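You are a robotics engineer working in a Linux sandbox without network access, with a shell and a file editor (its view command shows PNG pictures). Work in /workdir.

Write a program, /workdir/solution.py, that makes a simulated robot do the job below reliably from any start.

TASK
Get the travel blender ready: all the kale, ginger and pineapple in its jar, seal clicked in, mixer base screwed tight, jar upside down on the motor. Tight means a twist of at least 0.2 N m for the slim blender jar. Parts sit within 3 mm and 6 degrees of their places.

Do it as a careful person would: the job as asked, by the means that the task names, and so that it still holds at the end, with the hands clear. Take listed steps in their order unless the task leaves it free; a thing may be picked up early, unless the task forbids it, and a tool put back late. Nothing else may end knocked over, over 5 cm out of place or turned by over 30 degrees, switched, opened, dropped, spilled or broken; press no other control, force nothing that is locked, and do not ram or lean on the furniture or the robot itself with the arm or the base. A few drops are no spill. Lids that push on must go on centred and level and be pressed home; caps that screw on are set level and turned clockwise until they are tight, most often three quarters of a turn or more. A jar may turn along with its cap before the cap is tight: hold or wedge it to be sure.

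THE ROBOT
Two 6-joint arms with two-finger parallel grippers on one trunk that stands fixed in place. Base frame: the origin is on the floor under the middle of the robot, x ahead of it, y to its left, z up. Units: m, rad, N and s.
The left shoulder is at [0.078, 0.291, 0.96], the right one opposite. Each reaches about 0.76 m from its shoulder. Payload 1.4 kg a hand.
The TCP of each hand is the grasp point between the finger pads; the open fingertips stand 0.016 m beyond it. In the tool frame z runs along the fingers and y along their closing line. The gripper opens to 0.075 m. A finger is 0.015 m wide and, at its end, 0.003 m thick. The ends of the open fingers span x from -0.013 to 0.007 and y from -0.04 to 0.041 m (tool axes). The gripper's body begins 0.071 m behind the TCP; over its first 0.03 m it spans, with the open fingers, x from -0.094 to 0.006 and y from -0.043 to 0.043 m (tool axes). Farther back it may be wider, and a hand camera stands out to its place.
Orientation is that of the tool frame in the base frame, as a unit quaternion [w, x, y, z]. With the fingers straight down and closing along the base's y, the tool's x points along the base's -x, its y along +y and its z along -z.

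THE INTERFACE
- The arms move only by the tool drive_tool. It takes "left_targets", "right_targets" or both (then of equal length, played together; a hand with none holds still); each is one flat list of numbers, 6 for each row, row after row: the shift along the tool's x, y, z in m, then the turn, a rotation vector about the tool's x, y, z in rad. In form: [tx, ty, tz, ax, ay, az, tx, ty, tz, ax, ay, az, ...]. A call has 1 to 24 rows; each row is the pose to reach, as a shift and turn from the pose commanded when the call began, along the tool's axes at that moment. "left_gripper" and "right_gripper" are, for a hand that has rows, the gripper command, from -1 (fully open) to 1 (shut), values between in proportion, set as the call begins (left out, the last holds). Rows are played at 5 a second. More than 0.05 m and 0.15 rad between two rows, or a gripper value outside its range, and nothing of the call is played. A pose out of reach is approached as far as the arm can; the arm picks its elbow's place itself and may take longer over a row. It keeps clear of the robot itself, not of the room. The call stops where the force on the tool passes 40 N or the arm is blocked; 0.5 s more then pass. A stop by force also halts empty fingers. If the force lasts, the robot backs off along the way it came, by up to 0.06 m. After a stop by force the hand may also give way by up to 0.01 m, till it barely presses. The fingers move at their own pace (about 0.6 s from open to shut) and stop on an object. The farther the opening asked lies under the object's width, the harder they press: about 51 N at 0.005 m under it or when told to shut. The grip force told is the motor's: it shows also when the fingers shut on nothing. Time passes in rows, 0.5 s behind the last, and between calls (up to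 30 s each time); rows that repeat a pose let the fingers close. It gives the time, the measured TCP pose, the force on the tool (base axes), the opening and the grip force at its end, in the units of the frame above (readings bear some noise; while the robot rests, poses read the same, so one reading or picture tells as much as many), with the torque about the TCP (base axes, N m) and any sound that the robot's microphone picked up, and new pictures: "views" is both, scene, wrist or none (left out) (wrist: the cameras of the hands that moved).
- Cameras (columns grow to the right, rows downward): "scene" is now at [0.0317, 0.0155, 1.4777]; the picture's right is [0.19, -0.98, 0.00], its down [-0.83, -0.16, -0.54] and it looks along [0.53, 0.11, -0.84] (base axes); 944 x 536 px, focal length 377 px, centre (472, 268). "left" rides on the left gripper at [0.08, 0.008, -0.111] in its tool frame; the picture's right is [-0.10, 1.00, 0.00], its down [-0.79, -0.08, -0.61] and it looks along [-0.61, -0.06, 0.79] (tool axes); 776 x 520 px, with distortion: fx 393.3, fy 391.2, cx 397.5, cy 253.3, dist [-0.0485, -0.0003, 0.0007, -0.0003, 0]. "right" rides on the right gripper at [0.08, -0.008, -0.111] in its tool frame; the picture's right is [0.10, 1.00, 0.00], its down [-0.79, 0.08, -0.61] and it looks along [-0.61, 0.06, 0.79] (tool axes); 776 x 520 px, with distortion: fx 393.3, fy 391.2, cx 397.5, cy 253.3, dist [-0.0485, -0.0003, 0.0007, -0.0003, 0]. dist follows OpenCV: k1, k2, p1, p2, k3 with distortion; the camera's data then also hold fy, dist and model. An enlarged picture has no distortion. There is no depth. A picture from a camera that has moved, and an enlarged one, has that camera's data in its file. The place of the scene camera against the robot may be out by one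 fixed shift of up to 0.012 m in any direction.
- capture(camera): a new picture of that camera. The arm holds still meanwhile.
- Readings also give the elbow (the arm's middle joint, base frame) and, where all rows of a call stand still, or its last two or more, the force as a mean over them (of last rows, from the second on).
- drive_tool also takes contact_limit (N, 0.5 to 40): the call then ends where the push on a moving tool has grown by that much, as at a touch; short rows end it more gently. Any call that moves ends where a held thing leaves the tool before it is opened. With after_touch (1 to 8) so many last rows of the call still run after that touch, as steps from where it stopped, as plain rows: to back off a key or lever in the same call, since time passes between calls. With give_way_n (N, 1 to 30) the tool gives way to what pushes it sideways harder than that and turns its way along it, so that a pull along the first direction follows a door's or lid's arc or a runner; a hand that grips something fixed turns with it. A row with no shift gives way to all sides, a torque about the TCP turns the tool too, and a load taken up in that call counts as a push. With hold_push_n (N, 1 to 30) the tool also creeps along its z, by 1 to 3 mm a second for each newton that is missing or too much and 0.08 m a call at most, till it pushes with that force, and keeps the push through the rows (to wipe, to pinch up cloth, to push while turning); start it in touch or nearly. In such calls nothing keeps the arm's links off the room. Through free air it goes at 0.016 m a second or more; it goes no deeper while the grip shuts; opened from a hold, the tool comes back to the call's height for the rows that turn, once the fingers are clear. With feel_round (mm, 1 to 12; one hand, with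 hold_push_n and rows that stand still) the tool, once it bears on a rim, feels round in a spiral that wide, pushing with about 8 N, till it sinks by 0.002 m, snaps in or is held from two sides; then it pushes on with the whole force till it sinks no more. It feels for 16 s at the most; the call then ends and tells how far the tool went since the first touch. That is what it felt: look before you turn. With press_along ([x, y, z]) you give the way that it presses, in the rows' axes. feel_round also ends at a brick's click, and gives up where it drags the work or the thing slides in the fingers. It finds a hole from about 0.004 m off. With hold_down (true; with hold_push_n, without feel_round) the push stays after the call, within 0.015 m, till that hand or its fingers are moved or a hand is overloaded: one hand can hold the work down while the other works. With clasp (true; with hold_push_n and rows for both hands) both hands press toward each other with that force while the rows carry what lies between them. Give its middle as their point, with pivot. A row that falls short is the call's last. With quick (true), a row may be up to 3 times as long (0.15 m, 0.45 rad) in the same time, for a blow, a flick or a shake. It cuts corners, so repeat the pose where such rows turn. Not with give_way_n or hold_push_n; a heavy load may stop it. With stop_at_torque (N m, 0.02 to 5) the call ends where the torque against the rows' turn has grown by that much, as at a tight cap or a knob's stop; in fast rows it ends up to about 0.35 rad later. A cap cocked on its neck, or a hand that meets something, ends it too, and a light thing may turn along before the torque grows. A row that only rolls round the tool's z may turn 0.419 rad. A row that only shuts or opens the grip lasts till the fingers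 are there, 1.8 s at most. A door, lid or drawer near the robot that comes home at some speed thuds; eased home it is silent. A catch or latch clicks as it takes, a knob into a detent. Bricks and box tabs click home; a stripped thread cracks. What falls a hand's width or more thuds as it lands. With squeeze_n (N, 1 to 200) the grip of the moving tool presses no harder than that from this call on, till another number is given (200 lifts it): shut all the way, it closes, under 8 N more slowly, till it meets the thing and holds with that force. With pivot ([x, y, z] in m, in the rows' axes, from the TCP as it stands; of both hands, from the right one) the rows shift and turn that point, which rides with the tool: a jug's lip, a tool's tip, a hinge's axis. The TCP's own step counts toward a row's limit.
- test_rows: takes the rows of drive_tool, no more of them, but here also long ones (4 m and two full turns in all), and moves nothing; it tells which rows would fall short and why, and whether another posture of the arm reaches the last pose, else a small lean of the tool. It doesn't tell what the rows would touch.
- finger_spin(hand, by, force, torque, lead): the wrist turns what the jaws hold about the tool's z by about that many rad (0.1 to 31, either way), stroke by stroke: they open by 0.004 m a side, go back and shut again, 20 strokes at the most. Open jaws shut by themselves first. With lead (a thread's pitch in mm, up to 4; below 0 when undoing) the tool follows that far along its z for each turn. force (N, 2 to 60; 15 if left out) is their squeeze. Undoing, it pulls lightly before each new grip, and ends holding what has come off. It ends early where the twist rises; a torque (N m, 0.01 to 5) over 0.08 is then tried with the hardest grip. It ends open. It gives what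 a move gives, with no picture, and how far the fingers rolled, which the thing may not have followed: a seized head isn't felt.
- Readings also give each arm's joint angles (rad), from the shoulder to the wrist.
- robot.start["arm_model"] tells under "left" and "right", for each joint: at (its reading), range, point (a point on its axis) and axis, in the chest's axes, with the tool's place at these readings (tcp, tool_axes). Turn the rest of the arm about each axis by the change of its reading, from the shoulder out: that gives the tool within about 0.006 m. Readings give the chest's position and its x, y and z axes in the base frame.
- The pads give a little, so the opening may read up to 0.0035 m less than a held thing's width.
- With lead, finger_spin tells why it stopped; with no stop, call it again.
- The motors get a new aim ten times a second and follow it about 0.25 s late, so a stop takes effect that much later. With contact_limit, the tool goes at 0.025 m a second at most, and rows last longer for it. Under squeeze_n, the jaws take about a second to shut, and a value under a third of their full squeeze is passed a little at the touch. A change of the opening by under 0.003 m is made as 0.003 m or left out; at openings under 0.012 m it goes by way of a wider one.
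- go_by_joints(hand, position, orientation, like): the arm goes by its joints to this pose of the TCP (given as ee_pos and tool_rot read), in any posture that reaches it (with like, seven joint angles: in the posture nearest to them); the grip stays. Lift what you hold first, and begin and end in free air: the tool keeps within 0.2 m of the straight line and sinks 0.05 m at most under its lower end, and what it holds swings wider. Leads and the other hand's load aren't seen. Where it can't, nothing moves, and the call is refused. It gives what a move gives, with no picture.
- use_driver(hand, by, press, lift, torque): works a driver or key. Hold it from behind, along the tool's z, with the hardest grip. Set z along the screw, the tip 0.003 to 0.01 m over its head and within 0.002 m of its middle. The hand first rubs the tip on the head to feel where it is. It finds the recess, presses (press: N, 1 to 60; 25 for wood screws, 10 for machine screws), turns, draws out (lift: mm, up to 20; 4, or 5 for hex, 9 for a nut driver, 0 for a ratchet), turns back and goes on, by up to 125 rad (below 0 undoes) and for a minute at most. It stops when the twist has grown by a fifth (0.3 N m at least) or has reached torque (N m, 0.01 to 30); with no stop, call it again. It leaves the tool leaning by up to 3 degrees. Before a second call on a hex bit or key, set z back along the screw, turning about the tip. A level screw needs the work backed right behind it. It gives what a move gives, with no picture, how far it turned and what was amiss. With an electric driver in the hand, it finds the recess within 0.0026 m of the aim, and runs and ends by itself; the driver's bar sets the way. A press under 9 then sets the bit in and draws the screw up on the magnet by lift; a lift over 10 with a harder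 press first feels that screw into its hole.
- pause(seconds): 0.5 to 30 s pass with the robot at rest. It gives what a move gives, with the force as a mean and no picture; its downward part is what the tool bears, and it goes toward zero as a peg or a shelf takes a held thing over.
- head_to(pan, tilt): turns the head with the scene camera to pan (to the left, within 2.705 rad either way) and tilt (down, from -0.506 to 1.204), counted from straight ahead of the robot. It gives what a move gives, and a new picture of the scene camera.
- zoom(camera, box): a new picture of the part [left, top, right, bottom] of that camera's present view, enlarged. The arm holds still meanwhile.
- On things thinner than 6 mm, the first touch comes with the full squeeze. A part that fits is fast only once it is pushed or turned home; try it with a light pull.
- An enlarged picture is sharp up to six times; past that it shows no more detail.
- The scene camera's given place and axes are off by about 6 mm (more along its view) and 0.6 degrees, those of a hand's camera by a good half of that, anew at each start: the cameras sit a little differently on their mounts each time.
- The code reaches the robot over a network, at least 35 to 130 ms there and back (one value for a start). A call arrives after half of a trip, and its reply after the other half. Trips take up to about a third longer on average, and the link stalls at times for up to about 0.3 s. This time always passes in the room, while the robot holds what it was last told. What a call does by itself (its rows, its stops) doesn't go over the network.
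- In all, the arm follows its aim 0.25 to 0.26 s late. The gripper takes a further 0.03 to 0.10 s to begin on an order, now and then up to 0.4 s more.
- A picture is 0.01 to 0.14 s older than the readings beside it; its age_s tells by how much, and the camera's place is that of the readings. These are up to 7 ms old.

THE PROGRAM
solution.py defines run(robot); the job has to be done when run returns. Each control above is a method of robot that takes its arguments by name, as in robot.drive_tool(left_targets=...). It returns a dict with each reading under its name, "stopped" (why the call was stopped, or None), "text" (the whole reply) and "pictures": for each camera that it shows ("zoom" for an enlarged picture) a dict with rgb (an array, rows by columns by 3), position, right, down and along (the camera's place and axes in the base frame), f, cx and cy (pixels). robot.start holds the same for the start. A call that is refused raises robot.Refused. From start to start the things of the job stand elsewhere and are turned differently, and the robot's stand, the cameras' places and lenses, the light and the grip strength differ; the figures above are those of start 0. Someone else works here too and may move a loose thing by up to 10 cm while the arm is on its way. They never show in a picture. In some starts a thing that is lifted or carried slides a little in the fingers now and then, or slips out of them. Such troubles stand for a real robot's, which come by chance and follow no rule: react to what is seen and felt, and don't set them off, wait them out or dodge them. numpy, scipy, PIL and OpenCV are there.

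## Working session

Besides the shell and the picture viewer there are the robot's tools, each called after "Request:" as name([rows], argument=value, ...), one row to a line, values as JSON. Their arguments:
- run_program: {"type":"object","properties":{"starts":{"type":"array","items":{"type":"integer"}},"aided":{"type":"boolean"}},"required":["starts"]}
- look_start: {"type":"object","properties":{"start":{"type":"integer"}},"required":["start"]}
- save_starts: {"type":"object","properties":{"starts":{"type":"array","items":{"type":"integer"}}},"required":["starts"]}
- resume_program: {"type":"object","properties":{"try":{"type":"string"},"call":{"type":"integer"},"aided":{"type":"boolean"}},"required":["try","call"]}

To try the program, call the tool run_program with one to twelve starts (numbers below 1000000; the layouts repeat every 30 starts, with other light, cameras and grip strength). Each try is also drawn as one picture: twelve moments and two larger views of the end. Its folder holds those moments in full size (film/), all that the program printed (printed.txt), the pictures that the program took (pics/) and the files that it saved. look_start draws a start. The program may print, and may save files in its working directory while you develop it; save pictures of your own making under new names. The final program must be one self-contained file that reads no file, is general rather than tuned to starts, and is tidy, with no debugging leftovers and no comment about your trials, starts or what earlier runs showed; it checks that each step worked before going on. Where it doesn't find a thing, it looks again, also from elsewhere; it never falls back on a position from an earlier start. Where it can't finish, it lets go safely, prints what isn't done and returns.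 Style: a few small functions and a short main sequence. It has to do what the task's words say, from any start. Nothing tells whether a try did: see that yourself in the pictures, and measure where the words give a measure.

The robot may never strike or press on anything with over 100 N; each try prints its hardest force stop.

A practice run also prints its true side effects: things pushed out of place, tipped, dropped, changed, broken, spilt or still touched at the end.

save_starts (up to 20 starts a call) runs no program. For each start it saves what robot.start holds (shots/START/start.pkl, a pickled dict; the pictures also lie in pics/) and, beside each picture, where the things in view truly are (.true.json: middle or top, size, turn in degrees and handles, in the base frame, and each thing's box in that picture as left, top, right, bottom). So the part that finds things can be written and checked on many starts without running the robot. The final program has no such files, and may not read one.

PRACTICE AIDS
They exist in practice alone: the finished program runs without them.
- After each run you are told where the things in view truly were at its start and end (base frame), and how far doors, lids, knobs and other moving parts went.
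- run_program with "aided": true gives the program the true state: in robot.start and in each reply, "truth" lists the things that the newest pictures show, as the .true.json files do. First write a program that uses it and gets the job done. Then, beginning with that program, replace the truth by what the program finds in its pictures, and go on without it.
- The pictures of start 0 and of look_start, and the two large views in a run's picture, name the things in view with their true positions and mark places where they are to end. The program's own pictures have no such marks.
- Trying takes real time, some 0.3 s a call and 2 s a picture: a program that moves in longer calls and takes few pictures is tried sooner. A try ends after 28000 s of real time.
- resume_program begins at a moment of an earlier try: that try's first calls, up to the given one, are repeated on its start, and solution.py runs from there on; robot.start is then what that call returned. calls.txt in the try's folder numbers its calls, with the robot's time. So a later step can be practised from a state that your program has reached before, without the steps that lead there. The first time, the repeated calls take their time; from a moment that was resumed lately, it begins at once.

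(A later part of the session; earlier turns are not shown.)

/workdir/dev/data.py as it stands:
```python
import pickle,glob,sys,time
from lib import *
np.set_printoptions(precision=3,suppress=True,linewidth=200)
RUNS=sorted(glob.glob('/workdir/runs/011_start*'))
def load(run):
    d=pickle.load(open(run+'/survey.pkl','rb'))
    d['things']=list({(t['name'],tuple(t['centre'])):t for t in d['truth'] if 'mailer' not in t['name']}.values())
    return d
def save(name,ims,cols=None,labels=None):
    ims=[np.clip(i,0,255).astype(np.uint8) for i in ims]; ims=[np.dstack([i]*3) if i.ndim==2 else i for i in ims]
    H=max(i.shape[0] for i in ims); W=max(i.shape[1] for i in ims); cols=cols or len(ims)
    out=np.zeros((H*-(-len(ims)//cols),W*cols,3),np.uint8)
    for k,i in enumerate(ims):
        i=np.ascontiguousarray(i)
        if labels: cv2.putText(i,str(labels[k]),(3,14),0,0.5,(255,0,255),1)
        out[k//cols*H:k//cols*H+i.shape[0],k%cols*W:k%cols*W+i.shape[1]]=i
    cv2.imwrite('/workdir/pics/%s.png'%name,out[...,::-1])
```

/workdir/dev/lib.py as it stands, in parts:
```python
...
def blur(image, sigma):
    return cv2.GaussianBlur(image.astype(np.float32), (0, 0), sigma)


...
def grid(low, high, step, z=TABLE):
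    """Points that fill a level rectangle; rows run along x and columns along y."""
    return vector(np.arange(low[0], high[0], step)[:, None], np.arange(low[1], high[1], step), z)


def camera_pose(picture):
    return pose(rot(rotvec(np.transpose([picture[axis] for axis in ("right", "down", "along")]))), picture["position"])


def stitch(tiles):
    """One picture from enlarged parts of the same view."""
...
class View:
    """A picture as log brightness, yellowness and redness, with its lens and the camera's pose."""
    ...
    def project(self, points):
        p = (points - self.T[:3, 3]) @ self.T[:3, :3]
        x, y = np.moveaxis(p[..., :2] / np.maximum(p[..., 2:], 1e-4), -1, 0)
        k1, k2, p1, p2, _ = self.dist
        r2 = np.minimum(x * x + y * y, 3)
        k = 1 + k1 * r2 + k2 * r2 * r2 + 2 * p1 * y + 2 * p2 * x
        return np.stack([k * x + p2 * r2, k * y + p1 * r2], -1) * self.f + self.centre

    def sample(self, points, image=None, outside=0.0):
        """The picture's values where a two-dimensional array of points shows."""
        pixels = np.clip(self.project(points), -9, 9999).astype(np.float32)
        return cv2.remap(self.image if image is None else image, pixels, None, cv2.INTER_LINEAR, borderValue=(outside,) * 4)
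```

View /workdir/pics/a.png

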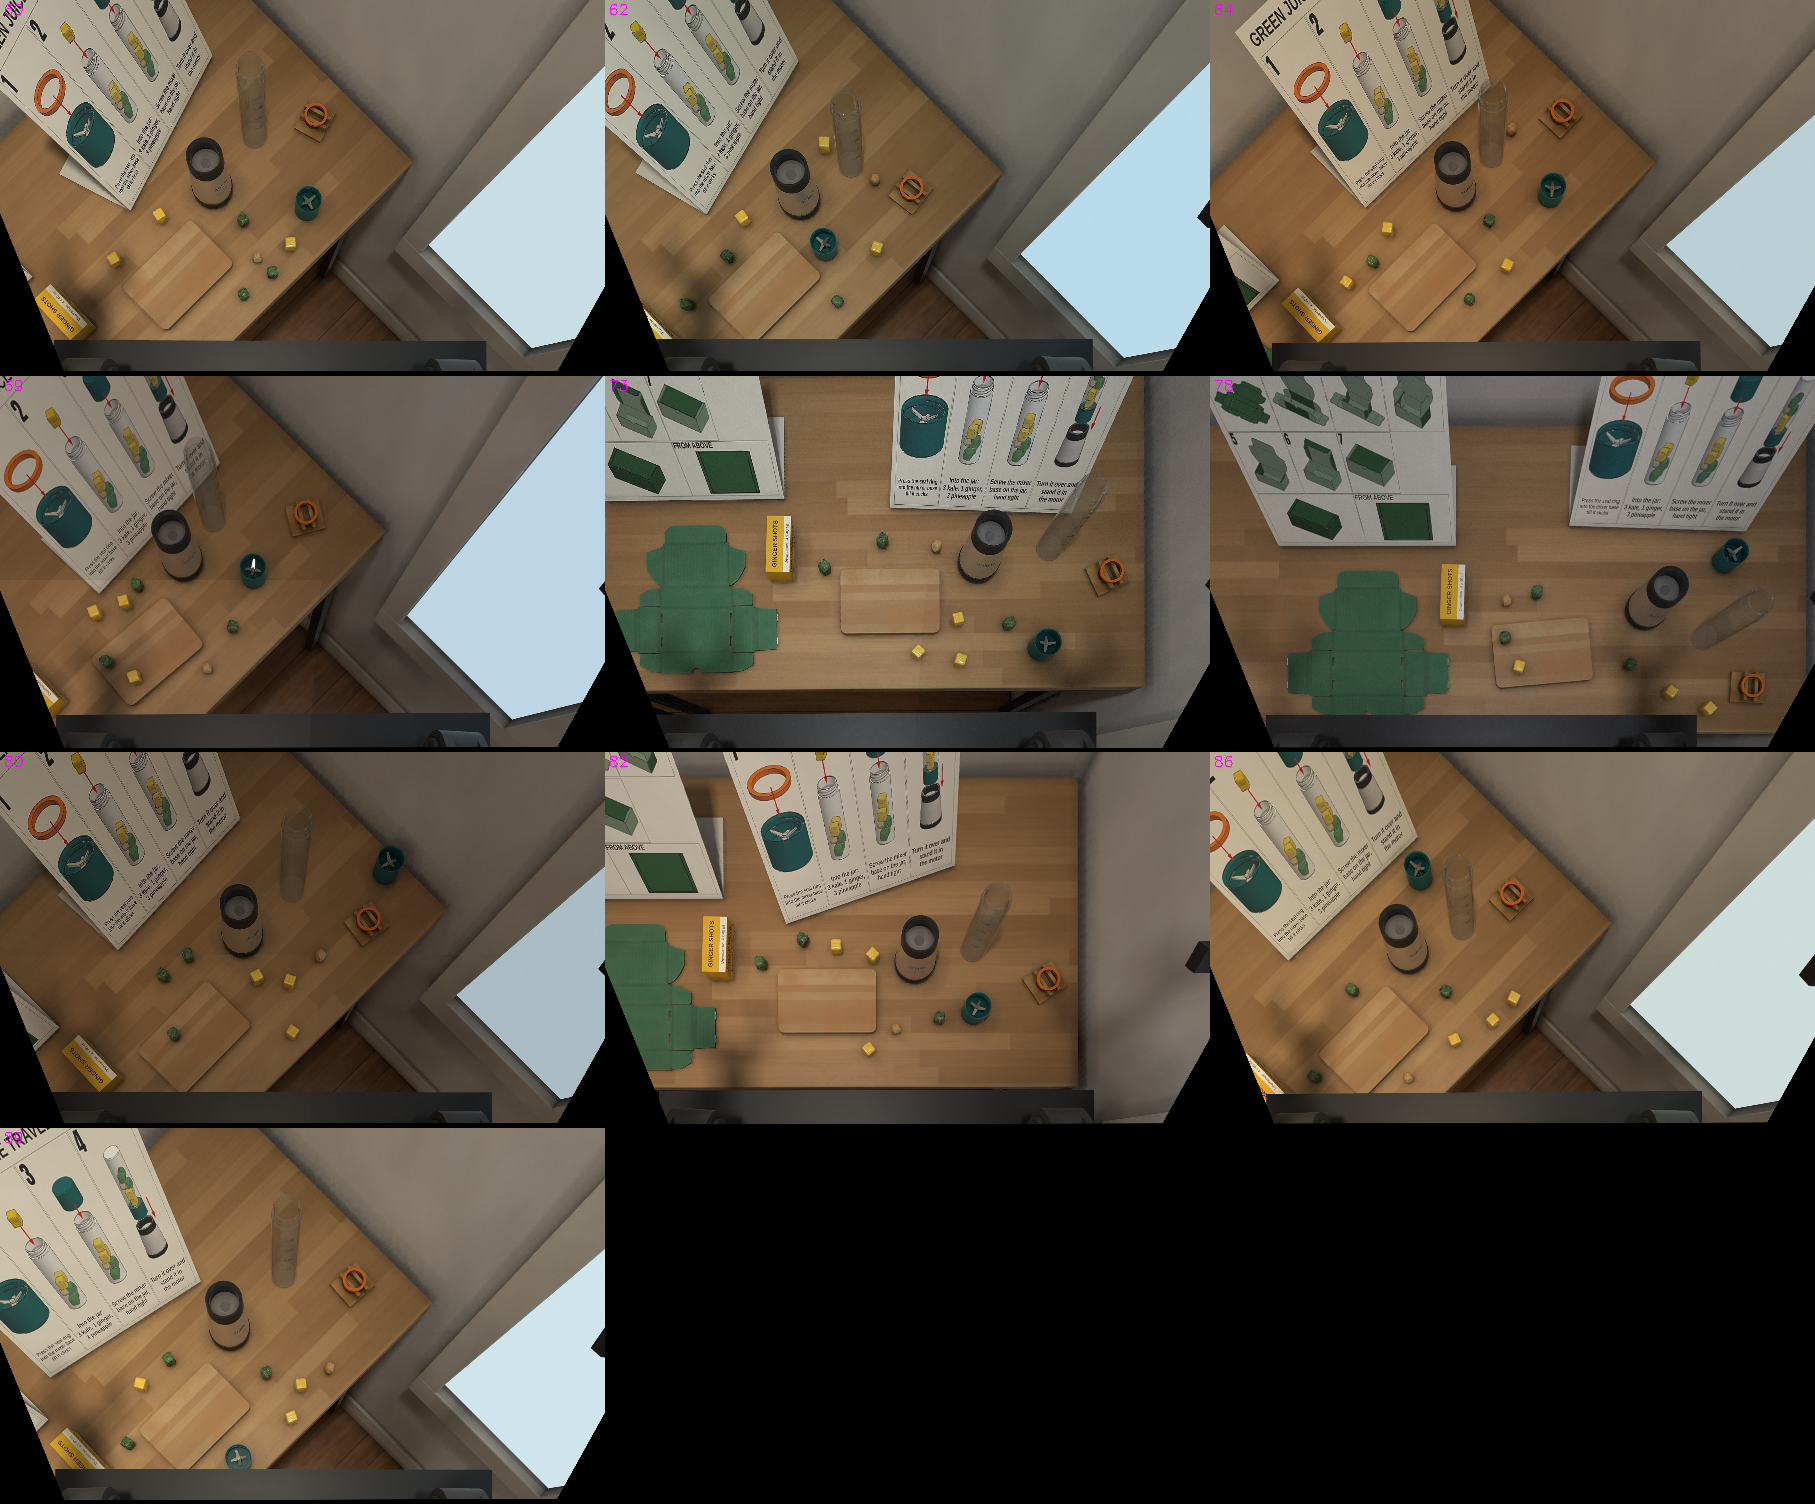

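```bash
cd /workdir/dev; python3 - <<'E'
from data import *
ims=[]
for run in RUNS:
    d=load(run); p=stitch(d['tiles']); v=View(p,camera_pose(p))
    G=grid((0.1,-0.8),(1.0,0.65),0.0012)
    o=blur(v.sample(G),1.5)
    c=o[v.sample(G)[...,0]>0][:,1:]; 
    c=c[c[:,0]>np.percentile(c[:,0],65)]; w=np.median(c,0)
    print(run[-2:],w,end=' | ')
    for h,q,pic in d['views'][::8]:
        u=View(pic,camera_pose(pic)); c=u.image[...,1:].reshape(-1,2); print(np.median(c[c[:,0]>np.percentile(c[:,0],65)],0),end=' ')
    print()
    if run[-2:] in('60','69','80','78'):
        ims+=[cv2.resize(128+k*(o[...,i]-w0)[::-1,::-1],None,fx=.5,fy=.5,interpolation=cv2.INTER_AREA) for i,k,w0 in((0,100,4.5),(1,250,w[0]),(2,500,w[1]))]
save('a',ims,3)
E
```

```text
60 [0.553 0.275] | [0.489 0.235] [0.576 0.309] 
62 [0.516 0.235] | [0.458 0.197] [0.57  0.281] 
64 [0.643 0.327] | [0.585 0.296] [0.665 0.358] 
69 [0.544 0.294] | [0.478 0.276] [0.506 0.274] 
73 [0.465 0.239] | [0.441 0.217] [0.43  0.208] 
78 [0.447 0.252] | [0.4   0.221] [0.427 0.238] 
80 [0.597 0.31 ] | [0.617 0.354] [0.581 0.314] 
82 [0.55  0.295] | [0.534 0.299] [0.558 0.306] 
86 [0.61  0.303] | [0.569 0.274] [0.571 0.29 ] 
89 [0.564 0.28 ] | [0.505 0.251] [0.503 0.29 ] 
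```

View /workdir/pics/a.png

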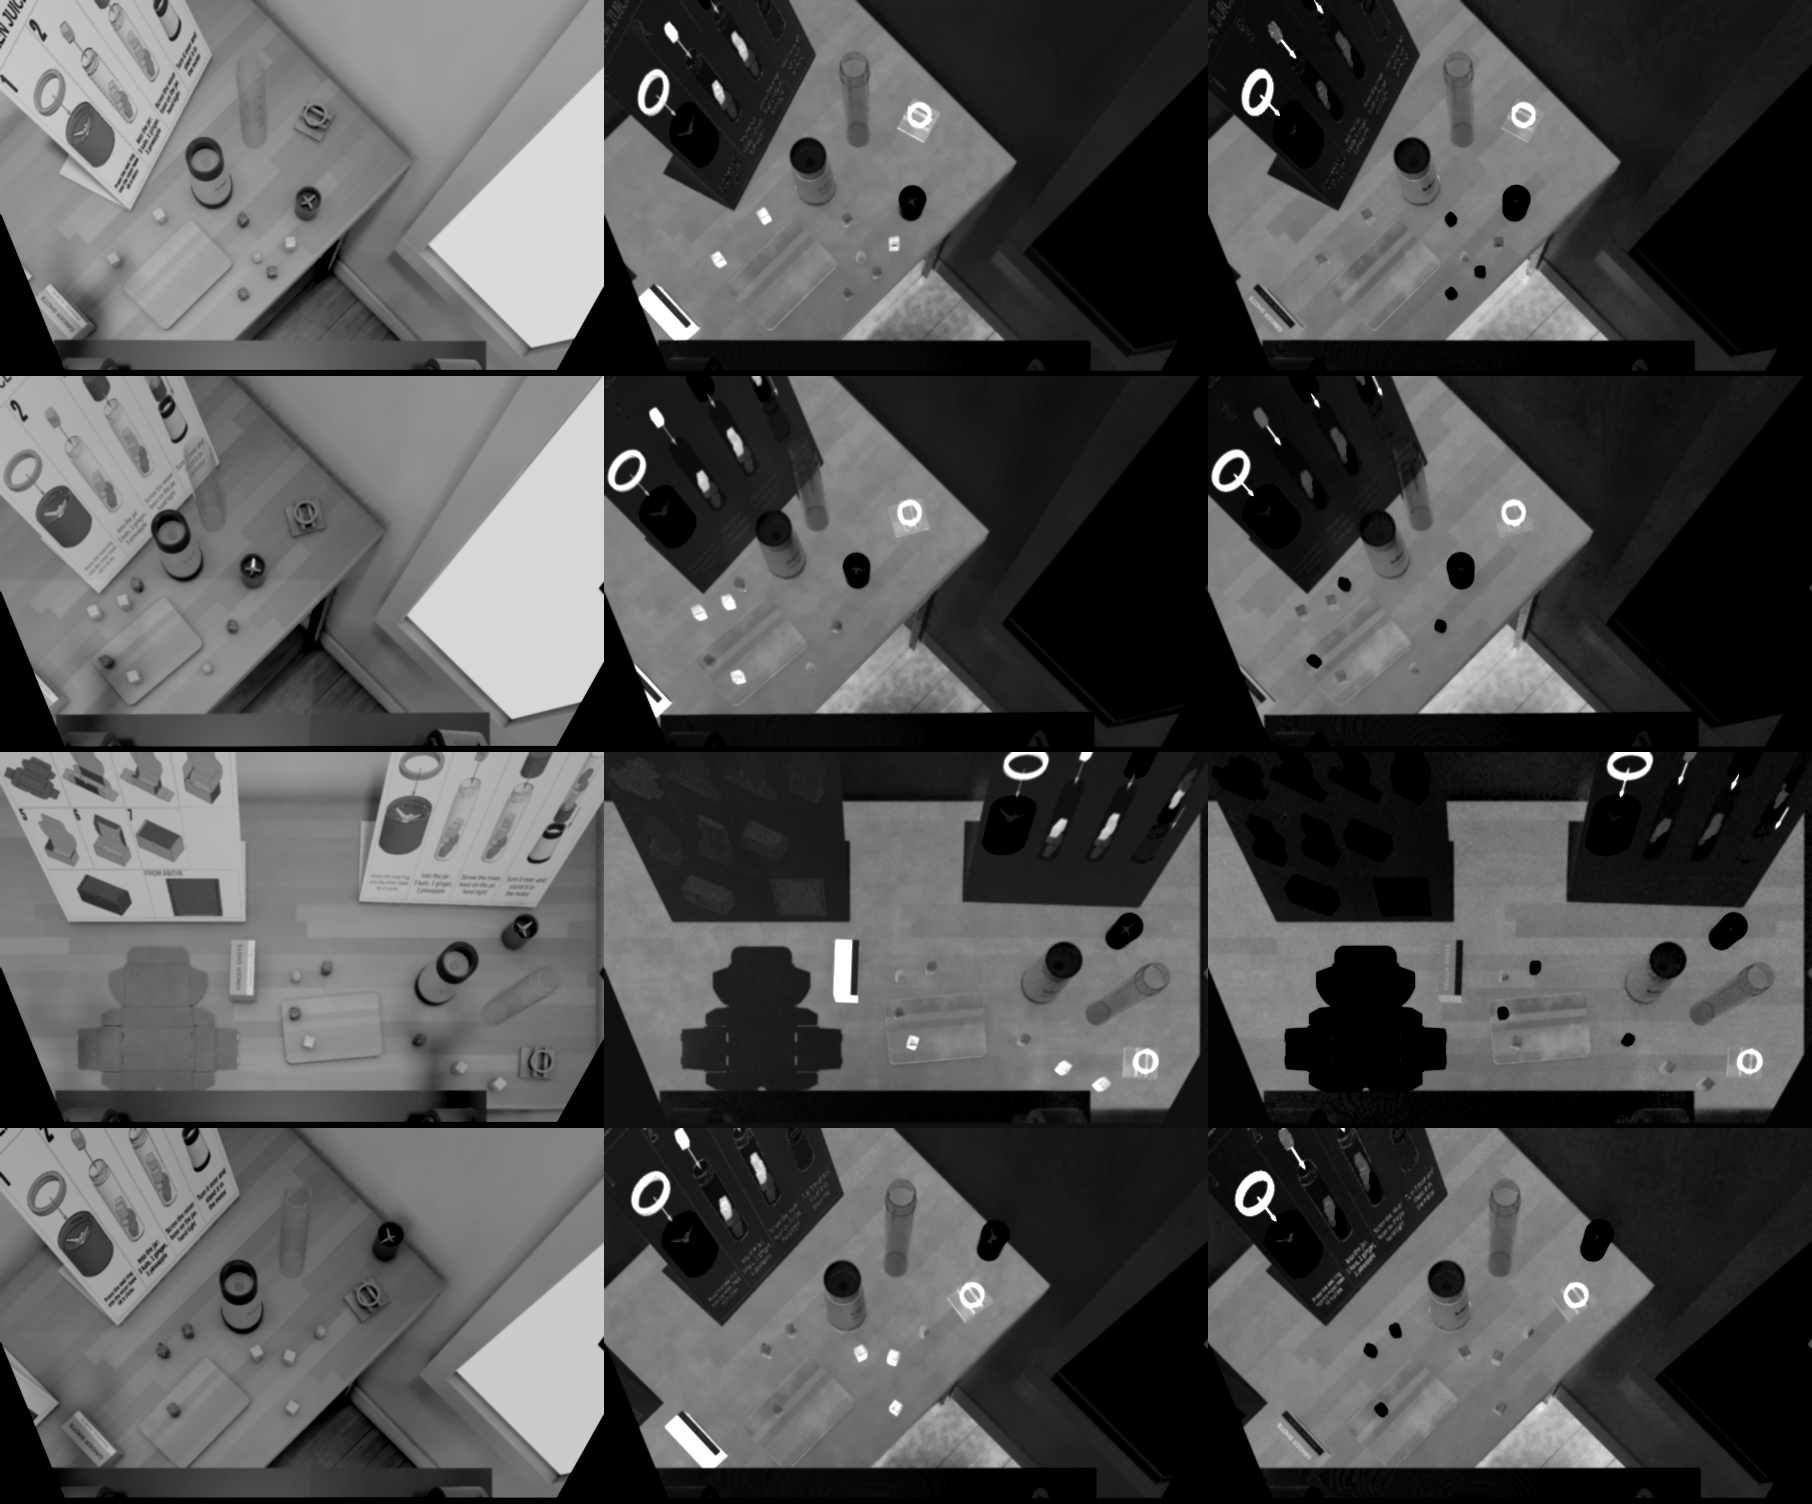

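```bash
cd /workdir/dev; python3 - <<'E'
from data import *
ims=[];lab=[]
for run in [RUNS[0],RUNS[2],RUNS[5],RUNS[6]]:
    d=load(run); p=stitch(d['tiles']); v=View(p,camera_pose(p))
    seen=set()
    for t in d['things']:
        k=t['name'].split()[0]+t['name'].split()[1]
        if k in seen or k[:5] in('leafl','dryin') or 'shot' in k or 'chop' in k: continue
        seen.add(k)
        u,w=v.project(np.array(t['centre'])).astype(int); r=int(max(t['size'])*0.55*1300)+22
        ims.append(cv2.resize(np.pad(v.rgb,((200,200),(200,200),(0,0)))[w+200-r:w+200+r,u+200-r:u+200+r],(270,270),interpolation=cv2.INTER_CUBIC)*1.5)
    ims+=[np.zeros((9,9,3))]*(-len(ims)%7)
save('a',ims,7)
E
```

```text
Traceback (most recent call last):
  File "<stdin>", line 7, in <module>
IndexError: list index out of range
```

View /workdir/pics/a.png

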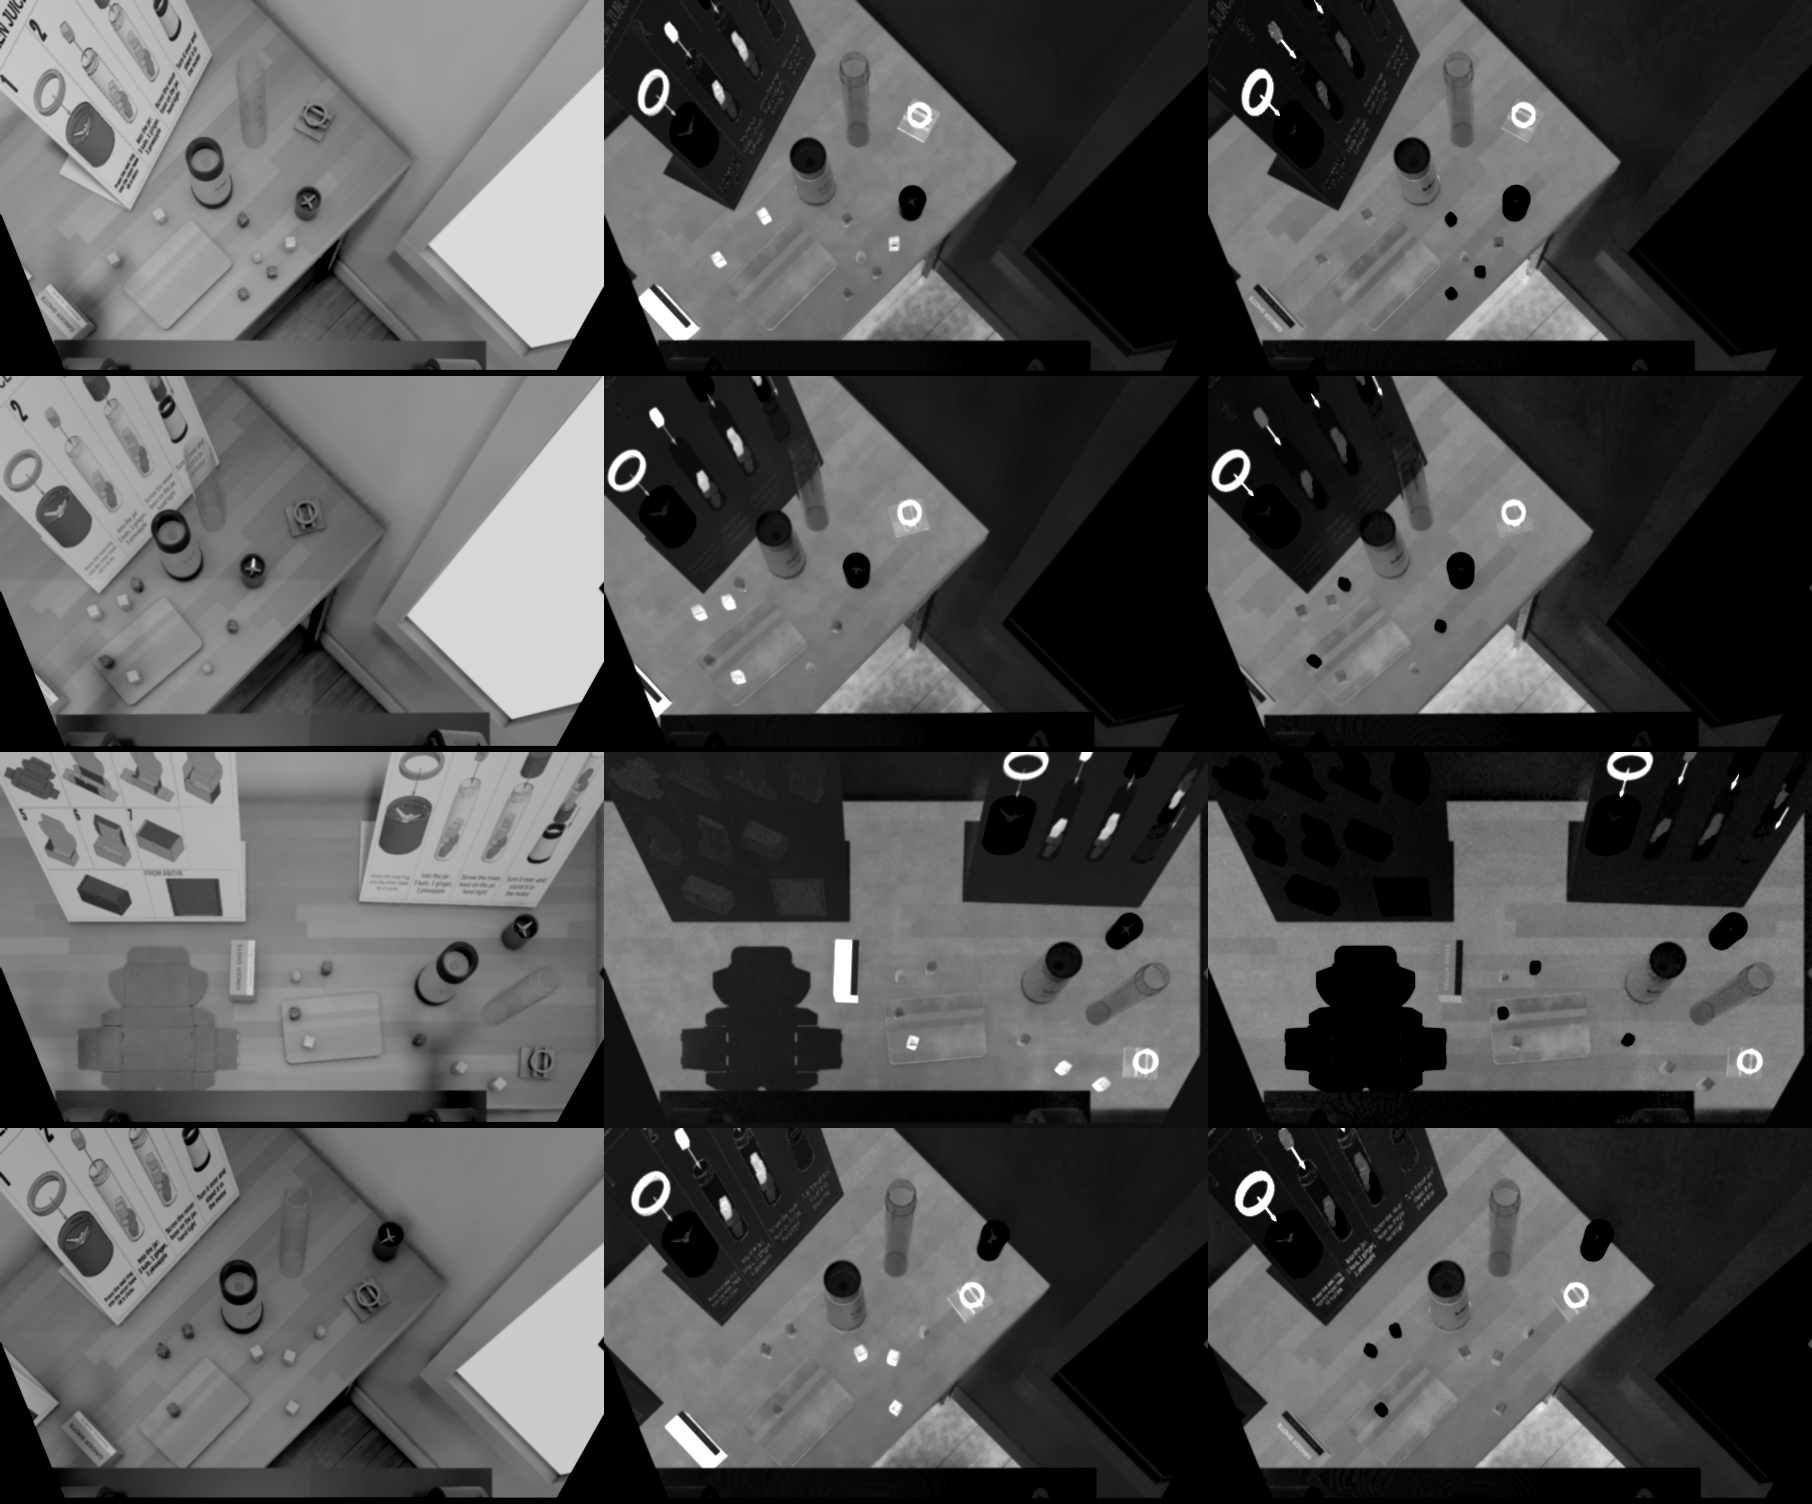

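```bash
cd /workdir/dev; rm ../pics/a.png; python3 - <<'E'
from data import *
ims=[];lab=[]
for run in [RUNS[0],RUNS[2],RUNS[5]]:
    d=load(run); p=stitch(d['tiles']); v=View(p,camera_pose(p))
    seen=set()
    for t in d['things']:
        k=t['name']
        if k in seen or k[:5] in('leafl','dryin') or 'shot' in k or 'chop' in k: continue
        seen.add(k)
        u,w=v.project(np.array(t['centre'])).astype(int); r=int(max(t['size'])*0.55*1300)+22
        ims.append(cv2.resize(np.pad(v.rgb,((200,200),(200,200),(0,0)))[w+200-r:w+200+r,u+200-r:u+200+r],(230,230),interpolation=cv2.INTER_CUBIC)*1.5)
    ims+=[np.zeros((9,9,3))]*(-len(ims)%7)
save('a',ims,7)
E
```

```text
(no output)
```

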